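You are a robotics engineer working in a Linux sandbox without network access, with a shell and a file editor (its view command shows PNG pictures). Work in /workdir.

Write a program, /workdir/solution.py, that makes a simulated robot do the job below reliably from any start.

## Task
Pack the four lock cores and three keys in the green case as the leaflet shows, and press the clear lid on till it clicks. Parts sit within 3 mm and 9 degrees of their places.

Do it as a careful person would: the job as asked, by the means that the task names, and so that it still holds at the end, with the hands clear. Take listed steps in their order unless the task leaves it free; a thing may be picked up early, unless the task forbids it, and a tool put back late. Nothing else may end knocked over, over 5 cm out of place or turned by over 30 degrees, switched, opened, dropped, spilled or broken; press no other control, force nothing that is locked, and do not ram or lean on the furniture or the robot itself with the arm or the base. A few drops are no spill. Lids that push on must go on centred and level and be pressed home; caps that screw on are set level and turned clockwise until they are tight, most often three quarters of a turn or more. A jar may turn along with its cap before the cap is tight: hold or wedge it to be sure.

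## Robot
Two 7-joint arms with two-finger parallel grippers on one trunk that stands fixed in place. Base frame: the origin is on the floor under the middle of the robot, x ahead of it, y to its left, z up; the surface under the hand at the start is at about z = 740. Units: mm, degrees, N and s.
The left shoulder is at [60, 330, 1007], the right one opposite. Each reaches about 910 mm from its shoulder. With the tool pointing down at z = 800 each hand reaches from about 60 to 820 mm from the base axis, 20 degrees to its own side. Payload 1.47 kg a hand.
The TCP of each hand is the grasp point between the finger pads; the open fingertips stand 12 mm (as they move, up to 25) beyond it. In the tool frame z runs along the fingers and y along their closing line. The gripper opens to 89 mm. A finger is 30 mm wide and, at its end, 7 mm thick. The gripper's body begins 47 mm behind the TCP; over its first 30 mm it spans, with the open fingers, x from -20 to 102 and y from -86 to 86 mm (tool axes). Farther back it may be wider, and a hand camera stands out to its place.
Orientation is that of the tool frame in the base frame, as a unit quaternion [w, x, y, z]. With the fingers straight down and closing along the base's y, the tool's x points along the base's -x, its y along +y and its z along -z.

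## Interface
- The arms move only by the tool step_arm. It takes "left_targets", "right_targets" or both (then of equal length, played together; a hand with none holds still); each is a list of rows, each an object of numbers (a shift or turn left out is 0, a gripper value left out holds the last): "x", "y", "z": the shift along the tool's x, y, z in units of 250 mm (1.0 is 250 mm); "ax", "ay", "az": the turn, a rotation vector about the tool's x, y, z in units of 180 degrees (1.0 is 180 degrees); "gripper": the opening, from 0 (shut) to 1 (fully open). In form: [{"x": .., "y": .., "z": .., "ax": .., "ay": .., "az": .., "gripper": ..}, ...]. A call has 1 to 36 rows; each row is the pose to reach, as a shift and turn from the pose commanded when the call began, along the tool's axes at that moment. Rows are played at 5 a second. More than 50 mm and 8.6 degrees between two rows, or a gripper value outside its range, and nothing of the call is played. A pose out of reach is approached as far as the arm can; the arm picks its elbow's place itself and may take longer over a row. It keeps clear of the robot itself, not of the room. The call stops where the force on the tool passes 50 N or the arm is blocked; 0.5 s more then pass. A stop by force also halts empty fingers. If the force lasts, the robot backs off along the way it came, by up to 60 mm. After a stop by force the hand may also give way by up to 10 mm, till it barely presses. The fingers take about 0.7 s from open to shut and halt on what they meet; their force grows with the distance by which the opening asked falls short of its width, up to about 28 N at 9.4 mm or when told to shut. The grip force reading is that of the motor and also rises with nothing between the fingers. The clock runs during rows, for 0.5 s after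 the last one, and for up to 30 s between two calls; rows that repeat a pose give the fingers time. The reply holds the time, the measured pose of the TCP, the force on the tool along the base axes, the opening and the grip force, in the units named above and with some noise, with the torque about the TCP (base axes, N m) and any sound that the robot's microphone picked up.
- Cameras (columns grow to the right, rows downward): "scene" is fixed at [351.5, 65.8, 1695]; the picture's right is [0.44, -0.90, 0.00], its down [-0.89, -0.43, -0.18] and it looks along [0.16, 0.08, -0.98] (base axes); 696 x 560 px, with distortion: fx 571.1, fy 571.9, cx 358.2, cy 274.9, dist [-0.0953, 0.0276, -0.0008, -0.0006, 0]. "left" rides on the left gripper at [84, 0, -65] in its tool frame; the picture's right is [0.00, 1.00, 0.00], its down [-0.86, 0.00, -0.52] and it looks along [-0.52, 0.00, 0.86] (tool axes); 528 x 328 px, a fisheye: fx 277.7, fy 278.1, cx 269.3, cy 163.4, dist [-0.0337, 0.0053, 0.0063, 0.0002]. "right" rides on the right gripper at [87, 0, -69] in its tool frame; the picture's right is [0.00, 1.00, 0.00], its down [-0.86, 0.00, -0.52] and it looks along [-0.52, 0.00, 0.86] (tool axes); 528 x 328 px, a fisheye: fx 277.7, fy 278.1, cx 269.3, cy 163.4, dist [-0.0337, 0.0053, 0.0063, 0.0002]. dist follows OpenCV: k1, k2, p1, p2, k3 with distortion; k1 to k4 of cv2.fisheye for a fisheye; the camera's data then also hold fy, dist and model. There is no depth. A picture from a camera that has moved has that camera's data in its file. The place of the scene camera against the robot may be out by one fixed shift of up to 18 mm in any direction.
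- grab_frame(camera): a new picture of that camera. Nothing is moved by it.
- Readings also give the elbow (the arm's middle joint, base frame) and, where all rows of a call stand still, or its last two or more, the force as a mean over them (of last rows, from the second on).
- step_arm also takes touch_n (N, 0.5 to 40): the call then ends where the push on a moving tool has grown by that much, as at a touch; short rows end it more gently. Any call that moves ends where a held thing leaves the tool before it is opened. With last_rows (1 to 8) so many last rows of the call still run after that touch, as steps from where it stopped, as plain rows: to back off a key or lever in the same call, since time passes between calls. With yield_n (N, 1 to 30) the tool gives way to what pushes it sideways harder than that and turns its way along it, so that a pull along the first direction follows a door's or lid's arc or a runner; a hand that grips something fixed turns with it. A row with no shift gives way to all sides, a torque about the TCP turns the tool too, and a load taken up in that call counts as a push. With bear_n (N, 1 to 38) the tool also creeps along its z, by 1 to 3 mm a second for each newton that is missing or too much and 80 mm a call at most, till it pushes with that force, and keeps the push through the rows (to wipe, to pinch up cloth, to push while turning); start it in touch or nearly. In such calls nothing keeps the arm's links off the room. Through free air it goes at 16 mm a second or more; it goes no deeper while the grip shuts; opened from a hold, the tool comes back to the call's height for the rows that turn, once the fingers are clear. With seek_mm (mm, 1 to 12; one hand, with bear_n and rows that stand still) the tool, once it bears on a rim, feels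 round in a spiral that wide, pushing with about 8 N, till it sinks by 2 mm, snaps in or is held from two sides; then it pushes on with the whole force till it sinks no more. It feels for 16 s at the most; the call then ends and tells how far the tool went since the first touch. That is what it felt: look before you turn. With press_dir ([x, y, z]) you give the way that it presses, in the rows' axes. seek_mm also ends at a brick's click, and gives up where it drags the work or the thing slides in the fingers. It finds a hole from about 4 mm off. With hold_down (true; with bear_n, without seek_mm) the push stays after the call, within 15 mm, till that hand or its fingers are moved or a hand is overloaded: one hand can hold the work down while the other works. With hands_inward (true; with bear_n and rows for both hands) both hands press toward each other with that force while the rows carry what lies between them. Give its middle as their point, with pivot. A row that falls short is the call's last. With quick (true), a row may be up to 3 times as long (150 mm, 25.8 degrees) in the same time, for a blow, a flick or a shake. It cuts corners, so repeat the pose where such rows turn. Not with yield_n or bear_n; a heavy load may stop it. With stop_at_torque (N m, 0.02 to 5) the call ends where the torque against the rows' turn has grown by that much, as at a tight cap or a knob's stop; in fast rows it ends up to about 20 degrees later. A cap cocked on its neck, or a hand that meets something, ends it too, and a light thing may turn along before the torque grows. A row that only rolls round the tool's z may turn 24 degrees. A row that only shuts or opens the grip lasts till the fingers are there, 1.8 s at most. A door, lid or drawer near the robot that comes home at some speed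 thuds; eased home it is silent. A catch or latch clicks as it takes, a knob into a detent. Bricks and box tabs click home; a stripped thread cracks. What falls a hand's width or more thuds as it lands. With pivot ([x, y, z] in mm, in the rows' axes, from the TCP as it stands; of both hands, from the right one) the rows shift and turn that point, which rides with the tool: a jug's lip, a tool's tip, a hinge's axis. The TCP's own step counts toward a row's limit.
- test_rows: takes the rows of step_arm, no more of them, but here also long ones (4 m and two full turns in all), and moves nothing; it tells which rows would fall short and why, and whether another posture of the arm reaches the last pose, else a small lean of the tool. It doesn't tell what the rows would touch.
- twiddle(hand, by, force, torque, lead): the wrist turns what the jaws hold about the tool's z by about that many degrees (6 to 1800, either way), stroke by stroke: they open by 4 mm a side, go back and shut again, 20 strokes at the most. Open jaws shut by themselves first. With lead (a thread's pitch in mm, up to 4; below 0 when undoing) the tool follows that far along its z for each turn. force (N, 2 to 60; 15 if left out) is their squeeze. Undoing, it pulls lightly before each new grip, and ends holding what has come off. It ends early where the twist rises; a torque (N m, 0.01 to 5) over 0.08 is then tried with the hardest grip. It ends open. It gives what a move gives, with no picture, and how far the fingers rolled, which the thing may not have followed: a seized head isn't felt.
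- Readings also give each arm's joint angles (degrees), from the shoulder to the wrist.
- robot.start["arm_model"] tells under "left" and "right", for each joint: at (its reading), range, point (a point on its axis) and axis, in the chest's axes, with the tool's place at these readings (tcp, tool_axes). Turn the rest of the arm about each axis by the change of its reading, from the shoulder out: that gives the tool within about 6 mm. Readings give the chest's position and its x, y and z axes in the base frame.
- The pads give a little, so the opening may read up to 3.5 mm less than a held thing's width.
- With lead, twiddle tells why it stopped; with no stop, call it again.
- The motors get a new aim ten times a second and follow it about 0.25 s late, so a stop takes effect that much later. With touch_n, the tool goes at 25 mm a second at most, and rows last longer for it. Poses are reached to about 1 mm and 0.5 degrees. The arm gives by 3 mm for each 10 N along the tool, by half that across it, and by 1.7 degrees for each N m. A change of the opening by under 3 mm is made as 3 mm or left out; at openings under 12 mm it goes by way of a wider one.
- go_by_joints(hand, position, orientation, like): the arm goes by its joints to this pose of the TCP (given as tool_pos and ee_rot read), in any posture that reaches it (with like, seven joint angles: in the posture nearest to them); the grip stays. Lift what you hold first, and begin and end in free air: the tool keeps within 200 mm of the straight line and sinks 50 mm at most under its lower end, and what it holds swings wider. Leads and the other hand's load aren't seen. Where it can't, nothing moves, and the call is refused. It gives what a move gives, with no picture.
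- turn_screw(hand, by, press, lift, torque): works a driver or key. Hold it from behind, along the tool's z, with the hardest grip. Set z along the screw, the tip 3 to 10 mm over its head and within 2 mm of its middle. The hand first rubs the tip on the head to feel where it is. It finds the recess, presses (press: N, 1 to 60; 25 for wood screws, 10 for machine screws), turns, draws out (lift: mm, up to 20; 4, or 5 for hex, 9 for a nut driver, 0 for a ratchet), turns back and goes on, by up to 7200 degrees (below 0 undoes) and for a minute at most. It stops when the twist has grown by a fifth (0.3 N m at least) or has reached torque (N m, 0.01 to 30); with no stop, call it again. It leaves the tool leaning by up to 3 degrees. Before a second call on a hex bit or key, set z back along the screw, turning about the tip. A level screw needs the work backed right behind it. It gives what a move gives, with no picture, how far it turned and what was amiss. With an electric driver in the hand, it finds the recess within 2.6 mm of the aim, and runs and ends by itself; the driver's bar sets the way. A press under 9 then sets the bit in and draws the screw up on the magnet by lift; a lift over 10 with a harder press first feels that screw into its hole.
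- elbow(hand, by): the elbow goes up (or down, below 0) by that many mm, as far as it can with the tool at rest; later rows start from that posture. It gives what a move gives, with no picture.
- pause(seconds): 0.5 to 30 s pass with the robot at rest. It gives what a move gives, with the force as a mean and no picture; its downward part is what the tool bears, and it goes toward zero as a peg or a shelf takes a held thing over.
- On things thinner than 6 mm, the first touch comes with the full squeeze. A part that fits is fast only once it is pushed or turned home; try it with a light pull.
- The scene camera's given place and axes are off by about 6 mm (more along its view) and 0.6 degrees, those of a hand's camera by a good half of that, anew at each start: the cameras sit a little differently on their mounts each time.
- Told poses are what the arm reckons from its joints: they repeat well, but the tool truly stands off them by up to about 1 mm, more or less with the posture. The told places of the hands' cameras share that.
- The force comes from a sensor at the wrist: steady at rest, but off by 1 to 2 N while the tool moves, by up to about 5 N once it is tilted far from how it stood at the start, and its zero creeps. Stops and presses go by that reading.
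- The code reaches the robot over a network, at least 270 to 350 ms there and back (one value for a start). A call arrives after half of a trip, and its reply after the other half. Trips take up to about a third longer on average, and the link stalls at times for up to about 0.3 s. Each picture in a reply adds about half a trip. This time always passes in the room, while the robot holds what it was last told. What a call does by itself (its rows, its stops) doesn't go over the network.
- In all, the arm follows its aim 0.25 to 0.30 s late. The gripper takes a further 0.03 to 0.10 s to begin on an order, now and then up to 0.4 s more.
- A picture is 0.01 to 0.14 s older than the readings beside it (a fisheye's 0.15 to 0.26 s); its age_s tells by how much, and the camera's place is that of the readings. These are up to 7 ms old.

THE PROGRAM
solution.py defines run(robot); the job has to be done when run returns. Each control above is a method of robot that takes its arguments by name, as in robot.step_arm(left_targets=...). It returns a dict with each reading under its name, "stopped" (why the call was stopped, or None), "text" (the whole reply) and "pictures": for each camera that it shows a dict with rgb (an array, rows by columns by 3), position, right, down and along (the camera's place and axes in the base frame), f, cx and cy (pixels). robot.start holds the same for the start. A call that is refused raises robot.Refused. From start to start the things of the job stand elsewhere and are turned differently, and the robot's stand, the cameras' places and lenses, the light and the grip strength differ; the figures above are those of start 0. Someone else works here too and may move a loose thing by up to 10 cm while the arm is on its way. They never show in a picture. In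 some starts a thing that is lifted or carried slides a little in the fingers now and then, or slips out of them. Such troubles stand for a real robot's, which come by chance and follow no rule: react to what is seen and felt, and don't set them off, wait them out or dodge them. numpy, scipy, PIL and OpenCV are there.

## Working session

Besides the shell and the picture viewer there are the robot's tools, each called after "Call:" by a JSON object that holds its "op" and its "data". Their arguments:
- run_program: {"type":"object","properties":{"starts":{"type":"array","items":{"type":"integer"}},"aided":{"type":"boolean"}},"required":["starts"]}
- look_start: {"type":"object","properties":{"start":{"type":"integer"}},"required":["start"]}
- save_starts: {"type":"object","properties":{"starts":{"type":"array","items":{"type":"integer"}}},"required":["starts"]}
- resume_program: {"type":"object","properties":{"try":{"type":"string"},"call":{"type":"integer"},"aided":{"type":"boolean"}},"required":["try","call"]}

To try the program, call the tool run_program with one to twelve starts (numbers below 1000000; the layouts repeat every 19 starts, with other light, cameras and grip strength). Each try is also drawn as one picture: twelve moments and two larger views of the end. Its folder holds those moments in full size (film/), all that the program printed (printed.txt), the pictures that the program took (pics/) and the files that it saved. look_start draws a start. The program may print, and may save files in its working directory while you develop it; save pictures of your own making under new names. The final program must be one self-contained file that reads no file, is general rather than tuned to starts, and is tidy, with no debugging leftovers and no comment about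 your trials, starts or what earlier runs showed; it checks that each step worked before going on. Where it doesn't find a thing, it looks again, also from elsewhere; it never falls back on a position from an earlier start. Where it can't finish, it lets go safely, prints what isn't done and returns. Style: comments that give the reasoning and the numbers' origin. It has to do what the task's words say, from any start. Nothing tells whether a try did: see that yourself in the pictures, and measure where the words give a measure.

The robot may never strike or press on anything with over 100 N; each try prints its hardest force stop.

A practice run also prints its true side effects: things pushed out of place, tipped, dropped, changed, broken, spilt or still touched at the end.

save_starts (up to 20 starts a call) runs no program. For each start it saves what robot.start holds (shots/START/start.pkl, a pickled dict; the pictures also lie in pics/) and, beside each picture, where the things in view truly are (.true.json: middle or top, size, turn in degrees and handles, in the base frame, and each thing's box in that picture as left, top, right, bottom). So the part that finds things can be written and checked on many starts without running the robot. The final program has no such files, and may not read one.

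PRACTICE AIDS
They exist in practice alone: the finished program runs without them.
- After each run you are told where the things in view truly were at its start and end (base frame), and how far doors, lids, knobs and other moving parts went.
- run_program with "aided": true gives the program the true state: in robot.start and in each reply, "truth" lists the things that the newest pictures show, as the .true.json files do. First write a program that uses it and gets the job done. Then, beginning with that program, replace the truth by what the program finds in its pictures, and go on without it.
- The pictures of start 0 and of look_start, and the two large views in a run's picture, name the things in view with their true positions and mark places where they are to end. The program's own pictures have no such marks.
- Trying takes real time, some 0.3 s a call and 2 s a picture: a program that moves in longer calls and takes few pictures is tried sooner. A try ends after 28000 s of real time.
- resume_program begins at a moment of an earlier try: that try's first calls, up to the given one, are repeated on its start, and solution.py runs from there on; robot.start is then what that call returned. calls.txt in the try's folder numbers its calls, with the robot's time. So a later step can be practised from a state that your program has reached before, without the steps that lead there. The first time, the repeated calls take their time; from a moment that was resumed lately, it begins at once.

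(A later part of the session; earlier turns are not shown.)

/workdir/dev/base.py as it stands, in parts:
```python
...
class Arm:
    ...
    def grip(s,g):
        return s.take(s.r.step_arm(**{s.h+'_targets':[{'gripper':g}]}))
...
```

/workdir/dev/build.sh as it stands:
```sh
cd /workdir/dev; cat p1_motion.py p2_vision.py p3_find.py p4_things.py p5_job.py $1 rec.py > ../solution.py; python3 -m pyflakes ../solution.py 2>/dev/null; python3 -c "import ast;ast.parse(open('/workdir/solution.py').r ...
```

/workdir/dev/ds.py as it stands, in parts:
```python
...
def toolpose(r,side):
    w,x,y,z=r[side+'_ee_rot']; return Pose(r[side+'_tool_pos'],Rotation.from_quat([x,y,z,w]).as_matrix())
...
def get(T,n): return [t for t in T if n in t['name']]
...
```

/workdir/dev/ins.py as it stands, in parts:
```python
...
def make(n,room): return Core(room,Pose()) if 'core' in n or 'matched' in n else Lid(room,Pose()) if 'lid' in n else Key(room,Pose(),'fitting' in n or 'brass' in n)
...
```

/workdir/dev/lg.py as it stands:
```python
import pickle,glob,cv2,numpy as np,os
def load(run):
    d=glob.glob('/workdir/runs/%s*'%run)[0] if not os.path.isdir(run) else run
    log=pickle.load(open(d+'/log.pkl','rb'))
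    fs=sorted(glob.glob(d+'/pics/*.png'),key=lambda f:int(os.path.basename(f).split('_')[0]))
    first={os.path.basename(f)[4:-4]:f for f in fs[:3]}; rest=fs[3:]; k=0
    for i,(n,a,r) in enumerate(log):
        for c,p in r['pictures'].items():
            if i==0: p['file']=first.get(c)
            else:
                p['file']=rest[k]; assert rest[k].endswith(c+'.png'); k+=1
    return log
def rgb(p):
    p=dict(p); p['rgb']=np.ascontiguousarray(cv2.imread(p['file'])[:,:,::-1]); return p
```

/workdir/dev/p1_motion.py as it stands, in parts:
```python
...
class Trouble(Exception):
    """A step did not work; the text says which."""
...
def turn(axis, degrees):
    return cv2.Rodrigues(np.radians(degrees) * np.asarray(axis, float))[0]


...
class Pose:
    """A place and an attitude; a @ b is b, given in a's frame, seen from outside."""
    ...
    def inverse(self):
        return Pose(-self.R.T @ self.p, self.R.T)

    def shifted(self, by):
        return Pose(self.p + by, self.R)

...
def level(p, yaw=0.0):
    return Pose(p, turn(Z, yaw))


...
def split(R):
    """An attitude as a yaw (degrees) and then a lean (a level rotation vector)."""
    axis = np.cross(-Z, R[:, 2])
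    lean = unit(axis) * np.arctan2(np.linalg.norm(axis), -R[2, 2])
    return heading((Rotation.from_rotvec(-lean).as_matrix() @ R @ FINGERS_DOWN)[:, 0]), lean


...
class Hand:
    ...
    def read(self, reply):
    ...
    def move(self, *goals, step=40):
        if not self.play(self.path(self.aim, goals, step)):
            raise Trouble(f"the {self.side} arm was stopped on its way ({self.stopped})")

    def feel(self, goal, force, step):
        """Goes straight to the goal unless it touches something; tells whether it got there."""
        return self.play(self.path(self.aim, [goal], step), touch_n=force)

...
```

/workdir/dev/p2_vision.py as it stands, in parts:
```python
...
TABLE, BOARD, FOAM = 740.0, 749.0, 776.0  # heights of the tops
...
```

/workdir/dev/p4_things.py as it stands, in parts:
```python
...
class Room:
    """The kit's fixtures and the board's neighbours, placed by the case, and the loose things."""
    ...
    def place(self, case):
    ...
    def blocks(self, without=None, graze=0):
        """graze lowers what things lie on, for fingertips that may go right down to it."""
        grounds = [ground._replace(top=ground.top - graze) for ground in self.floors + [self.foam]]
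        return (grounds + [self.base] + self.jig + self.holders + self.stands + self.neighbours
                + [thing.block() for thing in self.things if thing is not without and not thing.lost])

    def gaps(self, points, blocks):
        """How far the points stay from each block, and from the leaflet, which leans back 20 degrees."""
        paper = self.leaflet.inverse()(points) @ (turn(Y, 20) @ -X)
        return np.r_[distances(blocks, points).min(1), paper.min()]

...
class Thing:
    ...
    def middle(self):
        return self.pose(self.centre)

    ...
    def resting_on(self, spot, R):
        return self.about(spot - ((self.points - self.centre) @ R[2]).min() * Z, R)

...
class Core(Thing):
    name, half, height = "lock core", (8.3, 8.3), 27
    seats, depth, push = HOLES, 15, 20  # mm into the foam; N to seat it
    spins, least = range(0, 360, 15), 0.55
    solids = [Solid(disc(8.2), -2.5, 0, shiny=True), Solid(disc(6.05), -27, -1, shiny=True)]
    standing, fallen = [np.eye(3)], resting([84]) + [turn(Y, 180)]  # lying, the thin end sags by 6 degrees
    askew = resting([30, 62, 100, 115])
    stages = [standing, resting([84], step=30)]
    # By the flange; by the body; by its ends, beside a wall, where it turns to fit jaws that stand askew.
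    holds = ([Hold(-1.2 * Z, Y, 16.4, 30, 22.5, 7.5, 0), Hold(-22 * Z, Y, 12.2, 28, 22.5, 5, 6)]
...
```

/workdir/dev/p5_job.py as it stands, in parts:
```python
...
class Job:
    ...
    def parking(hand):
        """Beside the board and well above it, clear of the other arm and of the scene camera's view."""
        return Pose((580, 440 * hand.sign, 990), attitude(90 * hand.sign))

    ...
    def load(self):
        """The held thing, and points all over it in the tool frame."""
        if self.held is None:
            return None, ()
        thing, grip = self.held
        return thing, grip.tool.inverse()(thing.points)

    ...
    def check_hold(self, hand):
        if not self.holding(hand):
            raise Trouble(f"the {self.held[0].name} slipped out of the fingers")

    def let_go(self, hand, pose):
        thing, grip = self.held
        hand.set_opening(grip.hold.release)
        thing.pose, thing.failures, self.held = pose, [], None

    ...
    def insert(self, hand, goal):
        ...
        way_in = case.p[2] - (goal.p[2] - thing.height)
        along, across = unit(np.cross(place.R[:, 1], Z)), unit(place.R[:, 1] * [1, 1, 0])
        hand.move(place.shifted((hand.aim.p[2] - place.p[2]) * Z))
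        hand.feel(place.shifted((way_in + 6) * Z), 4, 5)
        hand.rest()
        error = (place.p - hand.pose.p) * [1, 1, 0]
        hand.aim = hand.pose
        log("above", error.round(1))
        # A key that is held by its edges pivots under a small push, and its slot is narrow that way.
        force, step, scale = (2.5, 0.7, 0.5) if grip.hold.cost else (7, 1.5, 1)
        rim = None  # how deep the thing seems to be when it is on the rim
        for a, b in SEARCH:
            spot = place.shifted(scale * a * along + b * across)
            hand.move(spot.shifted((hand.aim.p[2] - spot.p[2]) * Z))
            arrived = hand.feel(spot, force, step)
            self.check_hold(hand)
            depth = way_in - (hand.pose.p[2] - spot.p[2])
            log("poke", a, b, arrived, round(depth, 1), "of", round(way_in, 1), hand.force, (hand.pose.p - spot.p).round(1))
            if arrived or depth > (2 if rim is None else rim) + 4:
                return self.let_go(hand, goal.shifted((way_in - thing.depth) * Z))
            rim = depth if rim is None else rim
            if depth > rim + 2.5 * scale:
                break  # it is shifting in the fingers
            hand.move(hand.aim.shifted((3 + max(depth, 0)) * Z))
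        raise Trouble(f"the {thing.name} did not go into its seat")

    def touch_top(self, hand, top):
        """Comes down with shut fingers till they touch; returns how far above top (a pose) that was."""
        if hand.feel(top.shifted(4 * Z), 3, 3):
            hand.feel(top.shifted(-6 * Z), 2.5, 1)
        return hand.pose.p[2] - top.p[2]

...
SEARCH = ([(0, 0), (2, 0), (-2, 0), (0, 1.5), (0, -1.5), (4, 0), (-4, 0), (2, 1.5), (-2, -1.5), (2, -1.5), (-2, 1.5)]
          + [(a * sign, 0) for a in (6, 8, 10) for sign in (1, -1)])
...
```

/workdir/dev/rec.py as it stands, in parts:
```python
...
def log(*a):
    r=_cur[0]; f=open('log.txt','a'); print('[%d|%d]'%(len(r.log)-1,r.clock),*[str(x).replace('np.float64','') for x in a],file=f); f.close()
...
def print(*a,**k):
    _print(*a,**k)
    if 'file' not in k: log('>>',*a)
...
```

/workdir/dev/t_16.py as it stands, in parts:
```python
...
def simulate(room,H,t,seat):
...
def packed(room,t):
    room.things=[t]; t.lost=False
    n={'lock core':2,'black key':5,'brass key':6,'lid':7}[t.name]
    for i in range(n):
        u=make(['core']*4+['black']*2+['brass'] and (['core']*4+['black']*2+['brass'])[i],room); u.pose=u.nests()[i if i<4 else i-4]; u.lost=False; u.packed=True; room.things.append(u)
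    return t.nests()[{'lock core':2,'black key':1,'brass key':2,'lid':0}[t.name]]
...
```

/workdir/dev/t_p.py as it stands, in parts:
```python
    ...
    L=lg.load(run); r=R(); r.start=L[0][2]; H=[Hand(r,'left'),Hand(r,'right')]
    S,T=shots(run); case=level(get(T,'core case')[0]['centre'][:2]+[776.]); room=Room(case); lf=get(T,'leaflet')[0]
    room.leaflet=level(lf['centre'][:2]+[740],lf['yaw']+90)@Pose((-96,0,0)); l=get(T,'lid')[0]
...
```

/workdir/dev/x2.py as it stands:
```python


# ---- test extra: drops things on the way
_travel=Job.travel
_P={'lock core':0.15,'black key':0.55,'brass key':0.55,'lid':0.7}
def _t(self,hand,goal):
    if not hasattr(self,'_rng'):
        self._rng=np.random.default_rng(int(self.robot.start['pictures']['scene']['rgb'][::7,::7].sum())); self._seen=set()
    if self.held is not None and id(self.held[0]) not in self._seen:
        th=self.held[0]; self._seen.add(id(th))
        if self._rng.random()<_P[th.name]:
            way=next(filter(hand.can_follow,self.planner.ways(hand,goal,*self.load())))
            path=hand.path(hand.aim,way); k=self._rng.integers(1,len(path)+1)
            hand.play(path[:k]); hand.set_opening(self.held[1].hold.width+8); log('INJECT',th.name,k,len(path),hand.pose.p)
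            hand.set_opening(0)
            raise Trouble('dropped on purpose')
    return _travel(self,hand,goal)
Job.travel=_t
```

```bash
cd /workdir/dev && python3 - <<'E'
s=open('p5_job.py').read()
old=s[s.index("        # A key that is held by its edges pivots"):s.index("    def touch_top")]
new='''        # A key that is held by its edges pivots under a small push, and its slot is narrow that way.
        delicate, misses = grip.hold.cost > 0, []
        force, step, scale = (2.5, 0.7, 0.5) if delicate else (7, 1.5, 1)
        for a, b in SEARCH:
            spot = place.shifted(scale * a * along + b * across)
            hand.move(spot.shifted((hand.aim.p[2] - spot.p[2]) * Z))
            arrived = hand.feel(spot, force, step)
            self.check_hold(hand)
            depth = way_in - (hand.pose.p[2] - spot.p[2])
            log("poke", a, b, arrived, round(depth, 1), "of", round(way_in, 1), hand.force, (hand.pose.p - spot.p).round(1))
            if arrived or depth > max(misses, default=2) + 4:
                return self.let_go(hand, goal.shifted((way_in - thing.depth) * Z))
            misses.append(depth)
            if delicate and depth > misses[0] + 2:
                break
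            hand.move(hand.aim.shifted((3 + max(depth, 0)) * Z))
        raise Trouble(f"the {thing.name} did not go into its seat")

'''
s=s.replace(old,new); open('p5_job.py','w').write(s)
import glob,re,collections
from ds import *
for d in sorted(glob.glob('/workdir/runs/01[68]*/log.pkl')):
    ls=open(d[:-7]+'log.txt').read().split('\n'); L=None
    for k,l in enumerate(ls):
        m=re.match(r'\[(\d+)\|\d+\] plan (lock core|black key|brass key|lid) (\w+) hold (\d+).*(pick .*) goal',l)
        if m: plan=m
        m=re.match(r'\[(\d+)\|\d+\] poke 0 0 (\w+) (\S+)',l)
        if not m: continue
        L=L or lg.load(d[:-8]); i=int(m[1]); r=L[i-1][2]; side=plan[3]; tp=toolpose(r,side)
        key={'lock core':'matched','lid':'lid'}.get(plan[2],'key')
        T=[t for t in r['truth'] if key in t['name']]; C=[t for t in r['truth'] if t['name']=='core case']
        if not T: continue
        t=min(T,key=lambda t:np.linalg.norm(np.array(t['centre'])-tp((0,0,30))))
        if m[2]=='False': print(d[-10:-8],i,plan[2],side,plan[4],plan[5],m[3],'tilt',t.get('tilt'),(np.array(t['centre'])-C[0]['centre'])[:2] if C else '',[x.split()[2:5] for x in ls[k+1:k+6] if 'poke' in x and 'True' in x][:1])
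E
cat ../runs/01[68]*/log.txt | grep -c "poke 0 0"
```

```text
76 107 lock core left 0 pick (44, 0, 0) place (30, 0, 0) -0.7 tilt 1 [-11.  43.] [['-2', '0', 'True']]
81 339 black key right 0 pick (-90, 12, -12) place (-90, 12, -12) 4.1 tilt 0 [14.  3.] [['2', '0', 'True']]
82 546 lid right 0 pick (-117, 0, 0) place (-90, 0, 0) 2.0 tilt 0 [1. 1.] [['0', '-1.5', 'True']]
85 144 lock core right 0 pick (-75, 0, 0) place (-90, 0, 0) 2.4 tilt 0 [-11.  15.] [['2', '0', 'True']]
85 291 black key right 0 pick (-90, 3, 0) place (-90, 0, 0) 1.2 tilt 0 [16. -1.] [['2', '0', 'True']]
85 330 brass key right 0 pick (-90, 3, 0) place (-90, 0, 0) 0.5 tilt 1 [ 17. -38.] [['2', '0', 'True']]
86 425 brass key right 1 pick (180, 0, 0) place (-180, 0, 0) 1.8 tilt 4 [ 17. -38.] [['2', '0', 'True']]
86 601 lid right 0 pick (90, 0, 0) place (90, 0, 0) 1.4 tilt 0 [-1. -2.] [['2', '0', 'True']]
88 507 black key right 1 pick (155, 65, -65) place (-180, 25, 25) 0.0 tilt 6 [11. -1.] []
89 268 lock core left 0 pick (-75, 6, 6) place (-90, 6, 6) 2.2 tilt 1 [-11. -14.] [['2', '0', 'True']]
90 237 lock core right 0 pick (-75, 0, 0) place (-90, 0, 0) 1.6 tilt 1 [-10. -14.] [['0', '-1.5', 'True']]
90 577 lid left 0 pick (91, 0, 0) place (90, 0, 0) 2.3 tilt 0 [ 0. -2.] [['0', '1.5', 'True']]
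95 178 lock core left 0 pick (90, 0, 0) place (90, 0, 0) 2.5 tilt 1 [-12. -15.] [['0', '1.5', 'True']]
95 472 brass key right 1 pick (-155, 65, -65) place (0, 25, 25) 1.0 tilt 1 [ 18. -39.] [['-2', '0', 'True']]
95 514 lid right 0 pick (-89, 0, 0) place (-90, 0, 0) 0.7 tilt 0 [2. 0.] [['0', '-1.5', 'True']]
74
```

```bash
cd /workdir/dev && cat > t_26.py <<'E'
from t_16 import *
r=Run('018_start89'); H=list(r.hands.values()); rng=np.random.default_rng(int(sys.argv[1]))
for h in H: h.aim=Job.parking(h)
k=0
while k<16:
    cx=rng.choice([590,640,690,690]); room=Room(level((cx,rng.choice([-80,20,70]),776))); room.leaflet=room.board@Pose((rng.uniform(150,200),0,-9))
    t=make('lid',room); seat=packed(room,t); tilt=rng.choice([0,90,-90,180]); yaw=rng.normal()*15
    spot=room.case((rng.uniform(65,190),rng.uniform(-60,90),0)); spot[2]=BOARD
    t.pose=t.resting_on(spot,turn(Z,yaw)@turn(Y,tilt))
    if room.gaps(t.pose(t.points)+0.5*Z,room.blocks(t)).min()<0 or room.board.inverse()(spot)[0]>128: continue
    k+=1; t0=time.time(); out=simulate(room,H,t,seat)
    print(cx,room.case.inverse()(t.middle).round().astype(int).tolist()[:2],'leaf',int(room.leaflet.p[0]-t.middle[0]),tilt,int(yaw),out[:110],'%.0fs'%(time.time()-t0),flush=True)
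E
(timeout 570 python3 -W ignore t_26.py 0 > o1.txt 2>&1) & (timeout 570 python3 -W ignore t_26.py 1 > o2.txt 2>&1); wait; cat o1.txt o2.txt
```

```text
690 [167, 77] leaf 46 90 1 NONE 1s
690 [0, 0] leaf 242 -90 -18 r h23 13 (-109,-55)>(-90,35) | l h0 9 (-180,-55)>(-90,35) | r h0 2 (90,0)>(90,0) s0 6s
690 [0, 0] leaf 232 -90 -15 r h25 14 (-105,-65)>(-90,25) | l h0 10 (0,36)>(90,-54) | l h0 3 (-90,6)>(-90,6) s0 7s
690 [176, 80] leaf 50 90 -9 NONE 1s
640 [0, 0] leaf 228 90 22 l h27 12 (113,-65)>(90,25) | l h0 9 (-180,18)>(-90,-72) | l h0 0 (90,0)>(90,0) s0 6s
590 [0, 0] leaf 211 180 0 r h10 15 (-90,-30)>(-60,60) | l h0 10 (120,36)>(-90,-54) | r h0 1 (-90,0)>(-90,0) s0 13s
690 [0, 0] leaf 204 0 -7 l h13 11 (79,-17)>(87,-17) | l h0 1 (-90,0)>(-90,0) s0 2s
690 [0, 0] leaf 247 0 -33 r h0 14 (-123,-55)>(-90,-55) s0 0s
590 [0, 0] leaf 237 90 2 l h27 13 (93,-55)>(60,35) | l h0 10 (150,24)>(-90,-66) | r h0 1 (-90,0)>(-90,0) s0 7s
640 [0, 0] leaf 235 -90 9 l h23 12 (99,-55)>(90,35) | r h0 11 (0,18)>(-90,-72) | r h0 1 (-90,0)>(-90,0) s0 11s
590 [0, 0] leaf 248 0 2 l h0 11 (92,-45)>(90,-45) s0 0s
640 [0, 0] leaf 240 0 -2 r h12 9 (-92,-6)>(-89,-6) | r h0 1 (-90,0)>(-90,0) s0 2s
690 [0, 0] leaf 202 180 9 r h22 18 (104,16)>(118,-72) | r h0 10 (-90,-65)>(-90,25) | r h0 2 (-90,0)>(-90,0) s0 6s
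690 [0, 0] leaf 203 180 12 l h20 14 (96,-34)>(70,54) | l h0 9 (90,-65)>(90,25) | l h0 3 (-90,6)>(-90,6) s0 8s
590 [0, 0] leaf 212 90 -2 l h26 12 (88,-65)>(90,25) | l h0 9 (-180,36)>(-90,-54) | r h0 1 (-90,0)>(-90,0) s0 11s
590 [0, 0] leaf 229 90 -8 r h28 14 (-99,-65)>(-90,25) | l h0 9 (-180,18)>(-90,-72) | r h0 1 (-90,0)>(-90,0) s0 6s
640 [0, 0] leaf 247 0 -19 r h0 8 (-110,-24)>(-90,-24) s0 1s
690 [122, -40] leaf 94 90 -7 NONE 1s
690 [159, -18] leaf 51 90 -3 NONE 1s
640 [0, 0] leaf 249 -90 -28 r h25 13 (-118,-55)>(-90,35) | l h0 10 (0,18)>(90,-72) | l h0 0 (-90,0)>(-90,0) s0 9s
690 [73, 9] leaf 175 0 -1 drag [-6,-24] (120,-30) | drag [0,-25] (120,-30) | drag [0,25] (120,-30) | drag [0,-25] (120,-30) | drag [0,25 6s
640 [0, 0] leaf 230 180 9 l h0L 12 (100,-36)>(90,54) | l h0 10 (-90,18)>(-90,-72) | l h0 1 (90,0)>(90,0) s0 14s
690 [0, 0] leaf 232 0 -18 r h14 15 (-102,-34)>(-83,-34) | l h0 3 (-90,6)>(-90,6) s0 1s
640 [0, 0] leaf 225 -90 0 l h24 12 (91,-36)>(60,54) | r h0 10 (150,-55)>(90,35) | l h0 0 (-90,0)>(-90,0) s0 10s
690 [0, 0] leaf 239 -90 -12 drag [-25,0] (-150,-30) | drag [-25,0] (-150,-30) | r h25 14 (-102,-55)>(-90,35) | l h0 9 (-180,-55)>(-90,35)  6s
640 [0, 0] leaf 242 -90 0 r h25 15 (90,45)>(120,-45) | l h0 9 (30,18)>(90,-72) | r h0 1 (-90,0)>(-90,0) s0 5s
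690 [169, -18] leaf 62 0 -14 NONE 1s
640 [0, 0] leaf 241 90 -6 l h26 13 (-97,30)>(-120,-60) | l h0 10 (150,24)>(-90,-66) | l h0 1 (90,0)>(90,0) s0 7s
690 [168, -35] leaf 73 0 13 NONE 2s
590 [0, 0] leaf 215 0 13 l h0 5 (103,-18)>(90,-18) s0 1s
690 [0, 0] leaf 221 90 -33 r h28 13 (-124,-65)>(-90,25) | l h0 10 (-180,18)>(90,-72) | l h0 3 (-90,6)>(-90,6) s0 4s
590 [0, 0] leaf 232 0 12 l h0 2 (-77,6)>(-90,6) s0 0s
```

```bash
cd /workdir/dev && sed -i "s/_P={.*/_P={'lock core':0.1,'black key':0.7,'brass key':0.7,'lid':0.5}/; s/k=self._rng.integers(1,len(path)+1)/k=self._rng.integers(1,max(2,len(path)))/" x2.py && sh build.sh x2.py
```

```text
(no output)
```

Call:
{"op": "run_program", "data": {"starts": [87,88,91,92,94,96,97], "aided": true}}

```text
start 87: the program ran to its end; ended at 3527 s after 1971 calls; force stops 2, the hardest at 50 N; side effects: none; picture: runs/019_start87/film.png
truly, at the start (base frame, mm): matched core middle [528.0, 113.0, 762.0], turned -117.0 degrees; matched core middle [551.0, -284.0, 762.0], turned -168.0 degrees; matched core middle [519.0, 208.0, 753.0], turned -28.0 degrees; matched core middle [528.0, 26.0, 762.0], turned 95.0 degrees; black-headed key middle [564.0, -190.0, 773.0], turned -90.0 degrees; black-headed key middle [564.0, -245.0, 773.0], turned -90.0 degrees; fitting key middle [624.0, -217.0, 773.0], turned -90.0 degrees; case lid middle [731.0, 10.0, 772.0], turned 46.0 degrees; core case middle [590.0, -80.0, 762.0], turned -90.0 degrees; core set kit board middle [640.0, -80.0, 751.0], turned -90.0 degrees
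truly, at the end (base frame, mm): matched core middle [579.0, -65.0, 774.0], turned -173.0 degrees; matched core middle [579.0, -121.0, 774.0], turned -135.0 degrees; matched core middle [579.0, -37.0, 774.0], turned -37.0 degrees; matched core middle [579.0, -94.0, 774.0], turned 146.0 degrees; black-headed key middle [605.0, -41.0, 779.0], turned 90.0 degrees; black-headed key middle [546.0, -211.0, 760.0], turned -91.0 degrees; fitting key middle [623.0, -217.0, 773.0], turned -90.0 degrees; case lid middle [731.0, 10.0, 772.0], turned 46.0 degrees; green crew t-shirt middle [644.0, 459.0, 797.0], its own corners (two of the hem, then the upper outer ends) [[552.0, 495.0, 746.0], [591.0, 465.0, 745.0], [536.0, 370.0, 754.0], [555.0, 430.0, 745.0]], the middle of its top edge [682.0, 454.0, 841.0], 11% lying open; shirt basket middle [640.0, 460.0, 762.0], turned 90.0 degrees; folded green t-shirt middle [674.0, -594.0, 769.0], turned -89.0 degrees; folded green t-shirt middle [691.0, -589.0, 749.0], turned -91.0 degrees; core case middle [591.0, -79.0, 762.0], turned -90.0 degrees; core set kit board middle [640.0, -80.0, 751.0], turned -90.0 degrees
dropped on purpose; trying again
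the left arm was stopped on its way (None); trying again
the left arm was stopped on its way (None); trying again
the right arm was stopped on its way (None); trying again
dropped on purpose; trying again
the right arm was stopped on its way (None); trying again
the right arm was stopped on its way (None); trying again
the right arm was stopped on its way (None); trying again
the right arm was stopped on its way (None); trying again
the right arm was stopped on its way (None); trying again
the right arm was stopped on its way (None); trying again
the right arm was stopped on its way (None); trying again
the right arm was stopped on its way (None); trying again
the right arm was stopped on its way (None); trying again
the right arm was stopped on its way (None); trying again
the right arm was stopped on its way (None); trying again
the right arm was stopped on its way (None); trying again
the right arm was stopped on its way (None); trying again
the right arm was stopped on its way (None); trying again
the right arm was stopped on its way (None); trying again
the right arm was stopped on its way (None); trying again
the right arm was stopped on its way (None); trying again
the right arm was stopped on its way (None); trying again
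Stopped: gave up on a black key. Not done: black key, brass key, lid.

start 88: the program ran to its end; ended at 1948 s after 1127 calls; force stops 0; side effects: none; picture: runs/019_start88/film.png
truly, at the start (base frame, mm): matched core middle [492.0, 81.0, 762.0], turned 93.0 degrees; matched core middle [468.0, -123.0, 762.0], turned 123.0 degrees; matched core middle [549.0, 161.0, 762.0], turned 103.0 degrees; matched core middle [496.0, 235.0, 753.0], turned -146.0 degrees; black-headed key middle [514.0, -140.0, 773.0], turned -90.0 degrees; black-headed key middle [514.0, -195.0, 773.0], turned -90.0 degrees; fitting key middle [574.0, -167.0, 773.0], turned -90.0 degrees; case lid middle [689.0, 23.0, 772.0], turned 75.0 degrees; core case middle [540.0, -30.0, 762.0], turned -90.0 degrees; core set kit board middle [590.0, -30.0, 751.0], turned -90.0 degrees
truly, at the end (base frame, mm): matched core middle [527.0, -44.0, 774.0], turned 150.0 degrees; matched core middle [527.0, -71.0, 774.0], turned 124.0 degrees; matched core middle [527.0, -16.0, 774.0], turned 122.0 degrees; matched core middle [527.0, 12.0, 774.0], turned -159.0 degrees; black-headed key middle [554.0, 9.0, 779.0], turned -90.0 degrees; black-headed key middle [553.0, -30.0, 779.0], turned 90.0 degrees; fitting key middle [537.0, -98.0, 757.0], turned -90.0 degrees; case lid middle [689.0, 23.0, 772.0], turned 75.0 degrees; green crew t-shirt middle [594.0, 509.0, 797.0], its own corners (two of the hem, then the upper outer ends) [[502.0, 545.0, 746.0], [541.0, 515.0, 745.0], [486.0, 420.0, 754.0], [505.0, 480.0, 745.0]], the middle of its top edge [632.0, 504.0, 841.0], 11% lying open; folded green t-shirt middle [624.0, -544.0, 769.0], turned -89.0 degrees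; shirt basket middle [590.0, 510.0, 762.0], turned 90.0 degrees; folded green t-shirt middle [641.0, -539.0, 749.0], turned -91.0 degrees
dropped on purpose; trying again
dropped on purpose; trying again
the right arm was stopped on its way (stopped in row 4 (right hand): the held thing left the tool; the commanded pose is now the measured one); trying again
dropped on purpose; trying again
the fingertips did not find the brass key; trying again
the fingertips did not find the brass key; trying again
the fingertips did not find the brass key; trying again
the fingertips did not find the brass key; trying again
the fingertips did not find the brass key; trying again
the fingertips did not find the brass key; trying again
the fingertips did not find the brass key; trying again
the fingertips did not find the brass key; trying again
the fingertips did not find the brass key; trying again
the fingertips did not find the brass key; trying again
the fingertips did not find the brass key; trying again
the fingertips did not find the brass key; trying again
the fingertips did not find the brass key; trying again
the fingertips did not find the brass key; trying again
the fingertips did not find the brass key; trying again
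the fingertips did not find the brass key; trying again
the fingertips did not find the brass key; trying again
the fingertips did not find the brass key; trying again
the fingertips did not find the brass key; trying again
Stopped: gave up on a brass key. Not done: brass key, lid.

start 91: the program ran to its end; ended at 2168 s after 1164 calls; force stops 0; side effects: none; picture: runs/019_start91/film.png
truly, at the start (base frame, mm): matched core middle [550.0, 202.0, 753.0], turned 37.0 degrees; matched core middle [519.0, 129.0, 762.0], turned -151.0 degrees; matched core middle [461.0, -56.0, 762.0], turned 97.0 degrees; matched core middle [449.0, -270.0, 753.0], turned 149.0 degrees; black-headed key middle [514.0, -190.0, 773.0], turned -90.0 degrees; black-headed key middle [514.0, -245.0, 773.0], turned -90.0 degrees; fitting key middle [574.0, -217.0, 773.0], turned -90.0 degrees; case lid middle [673.0, -8.0, 772.0], turned -29.0 degrees; core case middle [540.0, -80.0, 762.0], turned -90.0 degrees; core set kit board middle [590.0, -80.0, 751.0], turned -90.0 degrees; green crew t-shirt middle [594.0, 459.0, 797.0], its own corners (two of the hem, then the upper outer ends) [[502.0, 495.0, 746.0], [541.0, 465.0, 745.0], [486.0, 370.0, 754.0], [505.0, 430.0, 745.0]], the middle of its top edge [632.0, 454.0, 841.0], 11% lying open
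truly, at the end (base frame, mm): matched core middle [528.0, -38.0, 774.0], turned 7.0 degrees; matched core middle [528.0, -66.0, 774.0], turned -137.0 degrees; matched core middle [528.0, -94.0, 774.0], turned 101.0 degrees; matched core middle [528.0, -122.0, 774.0], turned 132.0 degrees; black-headed key middle [556.0, -41.0, 779.0], turned 90.0 degrees; black-headed key middle [495.0, -216.0, 760.0], turned -98.0 degrees; fitting key middle [573.0, -217.0, 773.0], turned -90.0 degrees; case lid middle [673.0, -8.0, 772.0], turned -29.0 degrees; green crew t-shirt middle [594.0, 459.0, 797.0], its own corners (two of the hem, then the upper outer ends) [[502.0, 495.0, 746.0], [541.0, 465.0, 745.0], [486.0, 370.0, 754.0], [505.0, 430.0, 745.0]], the middle of its top edge [632.0, 454.0, 841.0], 11% lying open; shirt basket middle [590.0, 460.0, 762.0], turned 90.0 degrees; folded green t-shirt middle [624.0, -594.0, 769.0], turned -89.0 degrees; folded green t-shirt middle [641.0, -589.0, 749.0], turned -91.0 degrees; core case middle [540.0, -80.0, 762.0], turned -90.0 degrees; core set kit board middle [589.0, -80.0, 751.0], turned -90.0 degrees
dropped on purpose; trying again
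dropped on purpose; trying again
the left arm was stopped on its way (None); trying again
the left arm was stopped on its way (None); trying again
the left arm was stopped on its way (None); trying again
the left arm was stopped on its way (None); trying again
the left arm was stopped on its way (None); trying again
the left arm was stopped on its way (None); trying again
the left arm was stopped on its way (None); trying again
the left arm was stopped on its way (None); trying again
the left arm was stopped on its way (None); trying again
the left arm was stopped on its way (None); trying again
the left arm was stopped on its way (None); trying again
the left arm was stopped on its way (None); trying again
the left arm was stopped on its way (None); trying again
the left arm was stopped on its way (None); trying again
Stopped: gave up on a black key. Not done: black key, brass key, lid.

start 92: the program ran to its end; ended at 1138 s after 710 calls; force stops 0; side effects: none; picture: runs/019_start92/film.png
truly, at the start (base frame, mm): matched core middle [538.0, -71.0, 762.0], turned 3.0 degrees; matched core middle [496.0, 122.0, 753.0], turned -161.0 degrees; matched core middle [597.0, 317.0, 753.0], turned 1.0 degrees; matched core middle [535.0, 293.0, 753.0], turned -27.0 degrees; black-headed key middle [564.0, -90.0, 773.0], turned -90.0 degrees; black-headed key middle [564.0, -145.0, 773.0], turned -90.0 degrees; fitting key middle [624.0, -117.0, 773.0], turned -90.0 degrees; case lid middle [761.0, 92.0, 772.0], turned 92.0 degrees; core case middle [590.0, 20.0, 762.0], turned -90.0 degrees; core set kit board middle [640.0, 20.0, 751.0], turned -90.0 degrees
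truly, at the end (base frame, mm): matched core middle [579.0, -22.0, 774.0], turned -46.0 degrees; matched core middle [578.0, 6.0, 774.0], turned -165.0 degrees; matched core middle [578.0, 62.0, 774.0], turned -28.0 degrees; matched core middle [579.0, 34.0, 774.0], turned -56.0 degrees; black-headed key middle [605.0, 58.0, 779.0], turned -91.0 degrees; black-headed key middle [604.0, 20.0, 779.0], turned -90.0 degrees; fitting key middle [606.0, -18.0, 779.0], turned -90.0 degrees; case lid middle [590.0, 21.0, 785.0], turned 90.0 degrees; green crew t-shirt middle [644.0, 559.0, 797.0], its own corners (two of the hem, then the upper outer ends) [[552.0, 595.0, 746.0], [591.0, 565.0, 745.0], [536.0, 470.0, 754.0], [555.0, 530.0, 745.0]], the middle of its top edge [682.0, 554.0, 841.0], 11% lying open; folded green t-shirt middle [674.0, -494.0, 769.0], turned -89.0 degrees; folded green t-shirt middle [691.0, -489.0, 749.0], turned -91.0 degrees; shirt basket middle [640.0, 560.0, 762.0], turned 90.0 degrees
dropped on purpose; trying again
dropped on purpose; trying again
dropped on purpose; trying again
The cores and keys are packed and the lid has clicked.

start 94: the program ran to its end; ended at 4147 s after 2953 calls; force stops 0; side effects: none; picture: runs/019_start94/film.png
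truly, at the start (base frame, mm): matched core middle [514.0, 3.0, 762.0], turned -16.0 degrees; matched core middle [627.0, 179.0, 753.0], turned 163.0 degrees; matched core middle [536.0, -110.0, 762.0], turned -31.0 degrees; matched core middle [518.0, -44.0, 762.0], turned 40.0 degrees; black-headed key middle [564.0, -190.0, 773.0], turned -90.0 degrees; black-headed key middle [564.0, -245.0, 773.0], turned -90.0 degrees; fitting key middle [624.0, -217.0, 773.0], turned -90.0 degrees; case lid middle [734.0, -161.0, 772.0], turned -76.0 degrees; core case middle [590.0, -80.0, 762.0], turned -90.0 degrees; core set kit board middle [640.0, -80.0, 751.0], turned -90.0 degrees; folded green t-shirt middle [674.0, -594.0, 769.0], turned -89.0 degrees; folded green t-shirt middle [691.0, -589.0, 749.0], turned -91.0 degrees
truly, at the end (base frame, mm): matched core middle [577.0, -37.0, 774.0], turned -53.0 degrees; matched core middle [502.0, -92.0, 751.0], turned 90.0 degrees; matched core middle [578.0, -93.0, 774.0], turned 43.0 degrees; matched core middle [577.0, -66.0, 774.0], turned 34.0 degrees; black-headed key middle [564.0, -190.0, 773.0], turned -90.0 degrees; black-headed key middle [564.0, -245.0, 773.0], turned -90.0 degrees; fitting key middle [624.0, -217.0, 773.0], turned -90.0 degrees; case lid middle [734.0, -161.0, 772.0], turned -76.0 degrees; green crew t-shirt middle [644.0, 459.0, 797.0], its own corners (two of the hem, then the upper outer ends) [[552.0, 495.0, 746.0], [591.0, 465.0, 745.0], [536.0, 370.0, 754.0], [555.0, 430.0, 745.0]], the middle of its top edge [682.0, 454.0, 841.0], 11% lying open; shirt basket middle [640.0, 460.0, 762.0], turned 90.0 degrees; folded green t-shirt middle [674.0, -594.0, 769.0], turned -89.0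 degrees; folded green t-shirt middle [691.0, -589.0, 749.0], turned -91.0 degrees; core case middle [590.0, -80.0, 762.0], turned -90.0 degrees; core set kit board middle [640.0, -80.0, 751.0], turned -90.0 degrees
the lock core seems to have been moved; trying again
dropped on purpose; trying again
the right arm was stopped on its way (stopped in row 1 (right hand): the held thing left the tool; the commanded pose is now the measured one); trying again
the left arm was stopped on its way (stopped in row 4 (left hand): the held thing left the tool; the commanded pose is now the measured one); trying again
the right arm was stopped on its way (stopped in row 4 (right hand): the held thing left the tool; the commanded pose is now the measured one); trying again
the left arm was stopped on its way (stopped in row 11 (left hand): the held thing left the tool; the commanded pose is now the measured one); trying again
a lock core is nowhere to be seen; trying again
a lock core is nowhere to be seen; trying again
a lock core is nowhere to be seen; trying again
the right arm was stopped on its way (stopped in row 4 (right hand): the held thing left the tool; the commanded pose is now the measured one); trying again
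a lock core is nowhere to be seen; trying again
a lock core is nowhere to be seen; trying again
a lock core is nowhere to be seen; trying again
a lock core is nowhere to be seen; trying again
a lock core is nowhere to be seen; trying again
a lock core is nowhere to be seen; trying again
a lock core is nowhere to be seen; trying again
a lock core is nowhere to be seen; trying again
a lock core is nowhere to be seen; trying again
a lock core is nowhere to be seen; trying again
a lock core is nowhere to be seen; trying again
a lock core is nowhere to be seen; trying again
a lock core is nowhere to be seen; trying again
a lock core is nowhere to be seen; trying again
a lock core is nowhere to be seen; trying again
a lock core is nowhere to be seen; trying again
a lock core is nowhere to be seen; trying again
a lock core is nowhere to be seen; trying again
a lock core is nowhere to be seen; trying again
a lock core is nowhere to be seen; trying again
Stopped: gave up on a lock core. Not done: lock core, black key, black key, brass key, lid.

start 96: the program ran to its end; ended at 2816 s after 1643 calls; force stops 0; side effects: none; picture: runs/019_start96/film.png
truly, at the start (base frame, mm): matched core middle [500.0, 262.0, 753.0], turned -137.0 degrees; matched core middle [605.0, 273.0, 753.0], turned 62.0 degrees; matched core middle [504.0, 223.0, 753.0], turned -69.0 degrees; matched core middle [586.0, 187.0, 762.0], turned -63.0 degrees; black-headed key middle [564.0, -140.0, 773.0], turned -90.0 degrees; black-headed key middle [564.0, -195.0, 773.0], turned -90.0 degrees; fitting key middle [624.0, -167.0, 773.0], turned -90.0 degrees; case lid middle [686.0, -23.0, 772.0], turned -81.0 degrees; core case middle [590.0, -30.0, 762.0], turned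 -90.0 degrees; core set kit board middle [640.0, -30.0, 751.0], turned -90.0 degrees
truly, at the end (base frame, mm): matched core middle [579.0, -16.0, 774.0], turned -163.0 degrees; matched core middle [579.0, 12.0, 774.0], turned 79.0 degrees; matched core middle [579.0, -43.0, 774.0], turned -12.0 degrees; matched core middle [580.0, -72.0, 774.0], turned -89.0 degrees; black-headed key middle [605.0, 8.0, 779.0], turned -90.0 degrees; black-headed key middle [605.0, -29.0, 779.0], turned 90.0 degrees; fitting key middle [591.0, -101.0, 756.0], turned -94.0 degrees; case lid middle [687.0, -23.0, 772.0], turned -80.0 degrees; green crew t-shirt middle [644.0, 509.0, 797.0], its own corners (two of the hem, then the upper outer ends) [[553.0, 545.0, 746.0], [592.0, 515.0, 745.0], [537.0, 420.0, 754.0], [555.0, 480.0, 745.0]], the middle of its top edge [682.0, 504.0, 841.0], 11% lying open; shirt basket middle [640.0, 510.0, 762.0], turned 90.0 degrees; folded green t-shirt middle [674.0, -544.0, 769.0], turned -89.0 degrees; folded green t-shirt middle [691.0, -539.0, 749.0], turned -91.0 degrees
dropped on purpose; trying again
the left arm was stopped on its way (stopped in row 4 (left hand): the held thing left the tool; the commanded pose is now the measured one); trying again
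the left arm was stopped on its way (stopped in row 5 (left hand): the held thing left the tool; the commanded pose is now the measured one); trying again
dropped on purpose; trying again
dropped on purpose; trying again
the fingertips did not find the brass key; trying again
the fingertips did not find the brass key; trying again
the fingertips did not find the brass key; trying again
the fingertips did not find the brass key; trying again
the fingertips did not find the brass key; trying again
the fingertips did not find the brass key; trying again
Stopped: gave up on a brass key. Not done: brass key, lid.

start 97: the program ran to its end; ended at 1508 s after 915 calls; force stops 0; side effects: none; picture: runs/019_start97/film.png
truly, at the start (base frame, mm): matched core middle [532.0, -19.0, 762.0], turned -50.0 degrees; matched core middle [489.0, -168.0, 747.0], turned -95.0 degrees; matched core middle [693.0, 187.0, 753.0], turned 120.0 degrees; matched core middle [518.0, -94.0, 762.0], turned -39.0 degrees; black-headed key middle [564.0, -190.0, 773.0], turned -90.0 degrees; black-headed key middle [564.0, -245.0, 773.0], turned -90.0 degrees; fitting key middle [624.0, -217.0, 773.0], turned -90.0 degrees; case lid middle [716.0, 64.0, 772.0], turned -82.0 degrees; core case middle [590.0, -80.0, 762.0], turned -90.0 degrees; core set kit board middle [640.0, -80.0, 751.0], turned -90.0 degrees; green crew t-shirt middle [644.0, 459.0, 797.0], its own corners (two of the hem, then the upper outer ends) [[552.0, 495.0, 746.0], [591.0, 465.0, 745.0], [536.0, 370.0, 754.0], [555.0, 430.0, 745.0]], the middle of its top edge [682.0, 454.0, 841.0], 11% lying open; folded green t-shirt middle [674.0, -594.0, 769.0], turned -89.0 degrees; shirt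 basket middle [640.0, 460.0, 762.0], turned 90.0 degrees
truly, at the end (base frame, mm): matched core middle [577.0, -66.0, 774.0], turned -57.0 degrees; matched core middle [577.0, -123.0, 774.0], turned -147.0 degrees; matched core middle [577.0, -38.0, 774.0], turned 85.0 degrees; matched core middle [577.0, -94.0, 774.0], turned -35.0 degrees; black-headed key middle [603.0, -42.0, 779.0], turned -91.0 degrees; black-headed key middle [605.0, -80.0, 779.0], turned -90.0 degrees; fitting key middle [586.0, -150.0, 756.0], turned -97.0 degrees; case lid middle [715.0, 64.0, 772.0], turned -82.0 degrees; green crew t-shirt middle [644.0, 459.0, 797.0], its own corners (two of the hem, then the upper outer ends) [[552.0, 495.0, 746.0], [591.0, 465.0, 745.0], [536.0, 370.0, 754.0], [555.0, 430.0, 745.0]], the middle of its top edge [682.0, 454.0, 841.0], 11% lying open; shirt basket middle [640.0, 460.0, 762.0], turned 90.0 degrees; folded green t-shirt middle [674.0, -594.0, 769.0], turned -89.0 degrees; folded green t-shirt middle [691.0, -589.0, 749.0], turned -91.0 degrees; core case middle [589.0, -80.0, 762.0], turned -90.0 degrees; core set kit board middle [639.0, -80.0, 751.0], turned -90.0 degrees
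dropped on purpose; trying again
dropped on purpose; trying again
the fingertips did not find the brass key; trying again
the fingertips did not find the brass key; trying again
the fingertips did not find the brass key; trying again
the fingertips did not find the brass key; trying again
the fingertips did not find the brass key; trying again
the fingertips did not find the brass key; trying again
the fingertips did not find the brass key; trying again
the fingertips did not find the brass key; trying again
the fingertips did not find the brass key; trying again
the fingertips did not find the brass key; trying again
the fingertips did not find the brass key; trying again
the fingertips did not find the brass key; trying again
the fingertips did not find the brass key; trying again
the fingertips did not find the brass key; trying again
the fingertips did not find the brass key; trying again
the fingertips did not find the brass key; trying again
the fingertips did not find the brass key; trying again
the fingertips did not find the brass key; trying again
the fingertips did not find the brass key; trying again
Stopped: gave up on a brass key. Not done: brass key, lid.
```

```bash
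cd /workdir/runs; sed -n '/INJECT/,$p' 019_start87/log.txt | grep -v "poke\|above\|case \|ground\|dropped on" | cut -c1-165 | head -42 | grep -v "hunt"; grep "\*\* step_arm" 019_start87/log.txt | cut -c1-200
```

```text
[245|377] INJECT black key 2 4 [ 583.8 -115.9  884.7]
[281|436] measured black key 4 0.58  [ 581.3 -102.5  787.3] moved 1.5 tilt 90 -150
[297|474] measured black key 4 0.43 LOST [ 562.  -231.1  783.4] moved 0.0 tilt 78 -88
[352|579] measured black key 4 0.32 LOST [ 780.5 -450.3  754.7] moved 0.0 tilt 102 -8
[369|609] measured black key 4 0.37 LOST [ 800.  -451.6  748.9] moved 0.0 tilt 78 173
[387|635] measured black key 4 0.6  [ 581.1 -102.4  787.7] moved 15.5 tilt 90 -150
[391|647] drag [68. 18.  0.] (-90, 0, 0) [ 0.3 -0.1 -0.5] [ 0.2 -0.1  0.9]
[392|652] dragged [ 67.6  17.8 -29.2] [0.2 0.2 0.2] None
[429|726] measured black key 4 0.57  [ 583.2 -103.   785.1] moved 13.4 tilt 89 -157
[485|823] measured black key 4 0.56  [619.9 -91.8 773.8] moved 4.3 tilt 90 -95
[501|853] measured black key 4 0.39 LOST [ 754.5 -451.5  748.9] moved 0.0 tilt 78 1
[519|880] measured black key 4 0.55  [619.8 -45.3 773.4] moved 47.1 tilt 90 -93
[523|891] drag [-22. -13.   0.] (-90, 10, -10) [ 0.4 -0.  -5.9] [0.2 0.2 0.9]
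[524|894] dragged [-22.1 -13.6  -8.4] [0.4 0.  0.1] None
[560|957] measured black key 4 0.69  [547.5 -78.9 751.8] moved 0.6 tilt 90 -111
[565|969] drag [-68.  18.   0.] (-90, 10, -10) [ 0.5  0.1 -0.9] [0.5 0.5 0.7]
[566|974] dragged [-64.8  17.6 -13.9] [ 3.5 -1.   5.9] None
[601|1038] measured black key 4 0.69  [547.4 -79.  752. ] moved 0.6 tilt 90 -112
[607|1057] drag [-68. -18.   0.] (90, 10, 10) [-0.3  0.7 -1.1] [0.4 0.4 0.2]
[608|1062] dragged [-64.4 -18.4 -13.9] [3.6 0.8 5.2] None
[609|1064] >> the left arm was stopped on its way (None); trying again
[646|1131] measured black key 4 0.7  [546.7 -78.3 751.9] moved 1.1 tilt 90 -110
[651|1147] drag [-68. -18.   0.] (90, 10, 10) [ 1.2 -0.3 -0.9] [0.2 0.8 0.6]
[652|1152] dragged [-64.4 -18.3 -14.2] [3.8 1.6 5.9] None
[653|1154] >> the left arm was stopped on its way (None); trying again
[691|1220] measured black key 4 0.69  [545.6 -77.5 752. ] moved 1.3 tilt 90 -108
[696|1237] drag [-68. -18.   0.] (90, 10, 10) [ 0.9 -0.5 -0.9] [0.2 0.5 0.4]
[697|1240] ** step_arm stopped in row 11 (left hand): the force on the tool passed its limit at 50 N (the readings are from after the stop); the commanded pose is no
[697|1240] dragged [-15.1  -3.9   0.1] [0.1 0.3 0. ] stopped in row 11 (left hand): the force on the tool passed its limit at 50 N (the readings are from after the s
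[735|1309] measured black key 4 0.68  [546.7 -76.  751.9] moved 0.4 tilt 90 -100
[740|1322] drag [-68. -18.   0.] (-60, 10, -10) [ 0.2  0.3 -0.8] [0.6 0.1 0.4]
[697|1240] ** step_arm stopped in row 11 (left hand): the force on the tool passed its limit at 50 N (the readings are from after the stop); the commanded pose is now the measured one None
[935|1674] ** step_arm stopped in row 8 (right hand): the force on the tool passed its limit at 50 N (the readings are from after the stop); the commanded pose is now the measured one None
```

```bash
cd /workdir/runs && sed -n '/INJECT/,$p' 019_start94/log.txt | grep "plan\|gripped\|left the tool.*None\|set down\|measured.* 4 0.[6-9]\|measured.* 4 1\|felt" | cut -c1-150 | awk '!/plan/||!(last~/plan/ && 0){print} {last=$0}' | head -40; grep -h -B4 "left the tool.*None" 019_start96/log.txt 019_start88/log.txt | grep "plan\|gripped\|left the" | cut -c1-150
```

```text
[290|453] measured lock core 4 0.71  [493.7  35.2 752.1] moved 1.4 tilt 180 -8
[293|460] plan lock core right hold 1  final False cost 28.7 pick (-8, 24, 24) place (150, 72, -72) goal [-138.5   32.9  -27.3]
[311|486] measured lock core 4 0.64  [493.5  36.6 751.9] moved 1.4 tilt 180 2
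[312|486] plan lock core right hold 1  final False cost 29.9 pick (2, 24, 24) place (150, 72, -72) goal [-138.5   32.9  -27.3]
[321|502] gripped 12.5 24.9 [-0.2  0.1 -0.1] off [ 0.1 -0.2 -0.1]
[326|516] set down [ 0.3 -0.   2.2] [-0.6 -0.2  0.8] 12.5
[329|519] plan lock core right hold 0 low final False cost 12.5 pick (150, 12, 12) place (165, 72, -72) goal [-150.3  119.6   -9. ]
[346|545] measured lock core 4 0.78  [439.5 -37.5 747.3] moved 3.7 tilt 84 -29
[347|545] plan lock core right hold 0 low final False cost 12.5 pick (151, 12, 12) place (165, 72, -72) goal [-150.3  119.6   -9. ]
[358|564] gripped 16.8 24.7 [-0.2 -0.2  0.2] off [0.3 0.  1. ]
[361|566] ** step_arm stopped in row 1 (right hand): the held thing left the tool; the commanded pose is now the measured one None
[396|624] measured lock core 4 1.0  [ 462.7 -165.9  747.3] moved 0.7 tilt 84 -175
[399|631] plan lock core left hold 0 low final False cost 13.8 pick (-175, 65, -65) place (-165, 19, 19) goal [-150.1   39.6   -9. ]
[415|655] measured lock core 4 0.98  [ 463.2 -167.2  747.2] moved 1.2 tilt 84 -176
[416|655] plan lock core left hold 0  final False cost 12.5 pick (-176, 65, -65) place (-165, 19, 19) goal [-150.1   39.6   -9. ]
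[425|672] gripped 16.3 24.5 [ 0.1 -0.6  0.3] off [ 0.1 -0.1 -0.1]
[426|674] ** step_arm stopped in row 4 (left hand): the held thing left the tool; the commanded pose is now the measured one None
[466|735] measured lock core 4 0.97  [ 393.  -240.7  747.2] moved 0.1 tilt 84 50
[467|735] plan lock core right hold 0 low final False cost 14.3 pick (50, 45, -45) place (105, 39, 39) goal [-150.3  119.6   -9. ]
[478|760] gripped 16.8 24.6 [ 0.  -0.6  0. ] off [-0.5  0.1  0.5]
[479|762] ** step_arm stopped in row 4 (right hand): the held thing left the tool; the commanded pose is now the measured one None
[519|821] measured lock core 4 0.95  [ 396.7 -233.3  747.7] moved 0.5 tilt 84 41
[523|831] plan lock core left hold 0 low final False cost 16.0 pick (-139, 30, 30) place (-120, 54, -54) goal [-150.3  119.6   -9. ]
[540|859] measured lock core 4 0.88  [ 396.6 -234.7  747.5] moved 1.6 tilt 84 41
[541|859] plan lock core left hold 0 low final False cost 13.6 pick (41, 45, -45) place (45, 39, 39) goal [-149.9  -40.4   -9. ]
[552|884] gripped 16.8 24.7 [ 0.3 -0.2  0.3] off [-0.6 -0.5  0.1]
[556|891] ** step_arm stopped in row 11 (left hand): the held thing left the tool; the commanded pose is now the measured one None
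[936|1415] plan lock core right hold 0  final True cost 1.4 pick (180, 0, 0) place (-180, 0, 0) goal [-12.1  42.   16. ]
[946|1432] plan lock core right hold 0  final True cost 1.4 pick (180, 0, 0) place (-180, 0, 0) goal [-12.1  42.   16. ]
[953|1445] gripped 16.8 24.8 [-0.7 -0.4  0. ] off [ 0.5  0.2 -0.4]
[954|1447] ** step_arm stopped in row 4 (right hand): the held thing left the tool; the commanded pose is now the measured one None
[990|1507] measured lock core 4 0.93  [486.3   5.6 747.6] moved 0.4 tilt 84 0
[991|1507] plan lock core right hold 0 low final False cost 25.2 pick (180, 24, 24) place (150, 60, -60) goal [-150.3  119.6   -9. ]
[1002|1528] gripped 16.8 25.1 [-0.3 -0.3  0.8] off [0.5 0.1 1.2]
[1007|1538] set down [ 0.9  0.2 -0.5] [-0.8 -0.1  0.8] 16.8
[1010|1541] plan lock core right hold 0  final True cost 1.3 pick (135, 0, 0) place (120, 0, 0) goal [-12.1  42.   16. ]
[1020|1556] plan lock core right hold 0  final True cost 1.3 pick (-45, 0, 0) place (-60, 0, 0) goal [-12.1  42.   16. ]
[1027|1574] gripped 16.8 24.8 [-0.5 -0.5 -0.2] off [-0.1 -0.  -0.3]
[1044|1600] felt -1.1 [-0.8 -0.6  0.4] (-60, 0, 0)
[1046|1602] plan lock core right hold 0  final True cost 1.4 pick (90, 0, 0) place (90, 0, 0) goal [-12.  14.  16.]
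[267|435] plan lock core left hold 0  final True cost 2.4 pick (120, 0, 0) place (90, 0, 0) goal [-11.9  14.1  16. ]
[277|451] plan lock core left hold 0  final True cost 2.3 pick (120, 0, 0) place (90, 0, 0) goal [-11.9  14.1  16. ]
[284|463] gripped 16.8 27.7 [-0.1  0.   0.3] off [-0.1 -0.1  0. ]
[285|465] ** step_arm stopped in row 4 (left hand): the held thing left the tool; the commanded pose is now the measured one None
[488|783] plan lock core left hold 0  final True cost 2.0 pick (-75, 0, 0) place (-90, 0, 0) goal [-12.1 -13.9  16. ]
[498|798] plan lock core left hold 0  final True cost 2.0 pick (-75, 0, 0) place (-90, 0, 0) goal [-12.1 -13.9  16. ]
[505|809] gripped 16.8 27.9 [ 0.2 -0.2  0.5] off [-0.3 -0.3  0.2]
[508|813] ** step_arm stopped in row 5 (left hand): the held thing left the tool; the commanded pose is now the measured one None
[410|681] plan black key right hold 0  final True cost 2.4 pick (90, 3, 0) place (90, 0, 0) goal [15.   0.1 31. ]
[420|696] plan black key right hold 0  final True cost 2.5 pick (90, 3, 0) place (90, 0, 0) goal [15.   0.1 31. ]
[427|706] gripped 5.2 19.9 [1.7 0.8 1.1] off [-0.3  0.3 -0.1]
[428|708] ** step_arm stopped in row 4 (right hand): the held thing left the tool; the commanded pose is now the measured one None
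```

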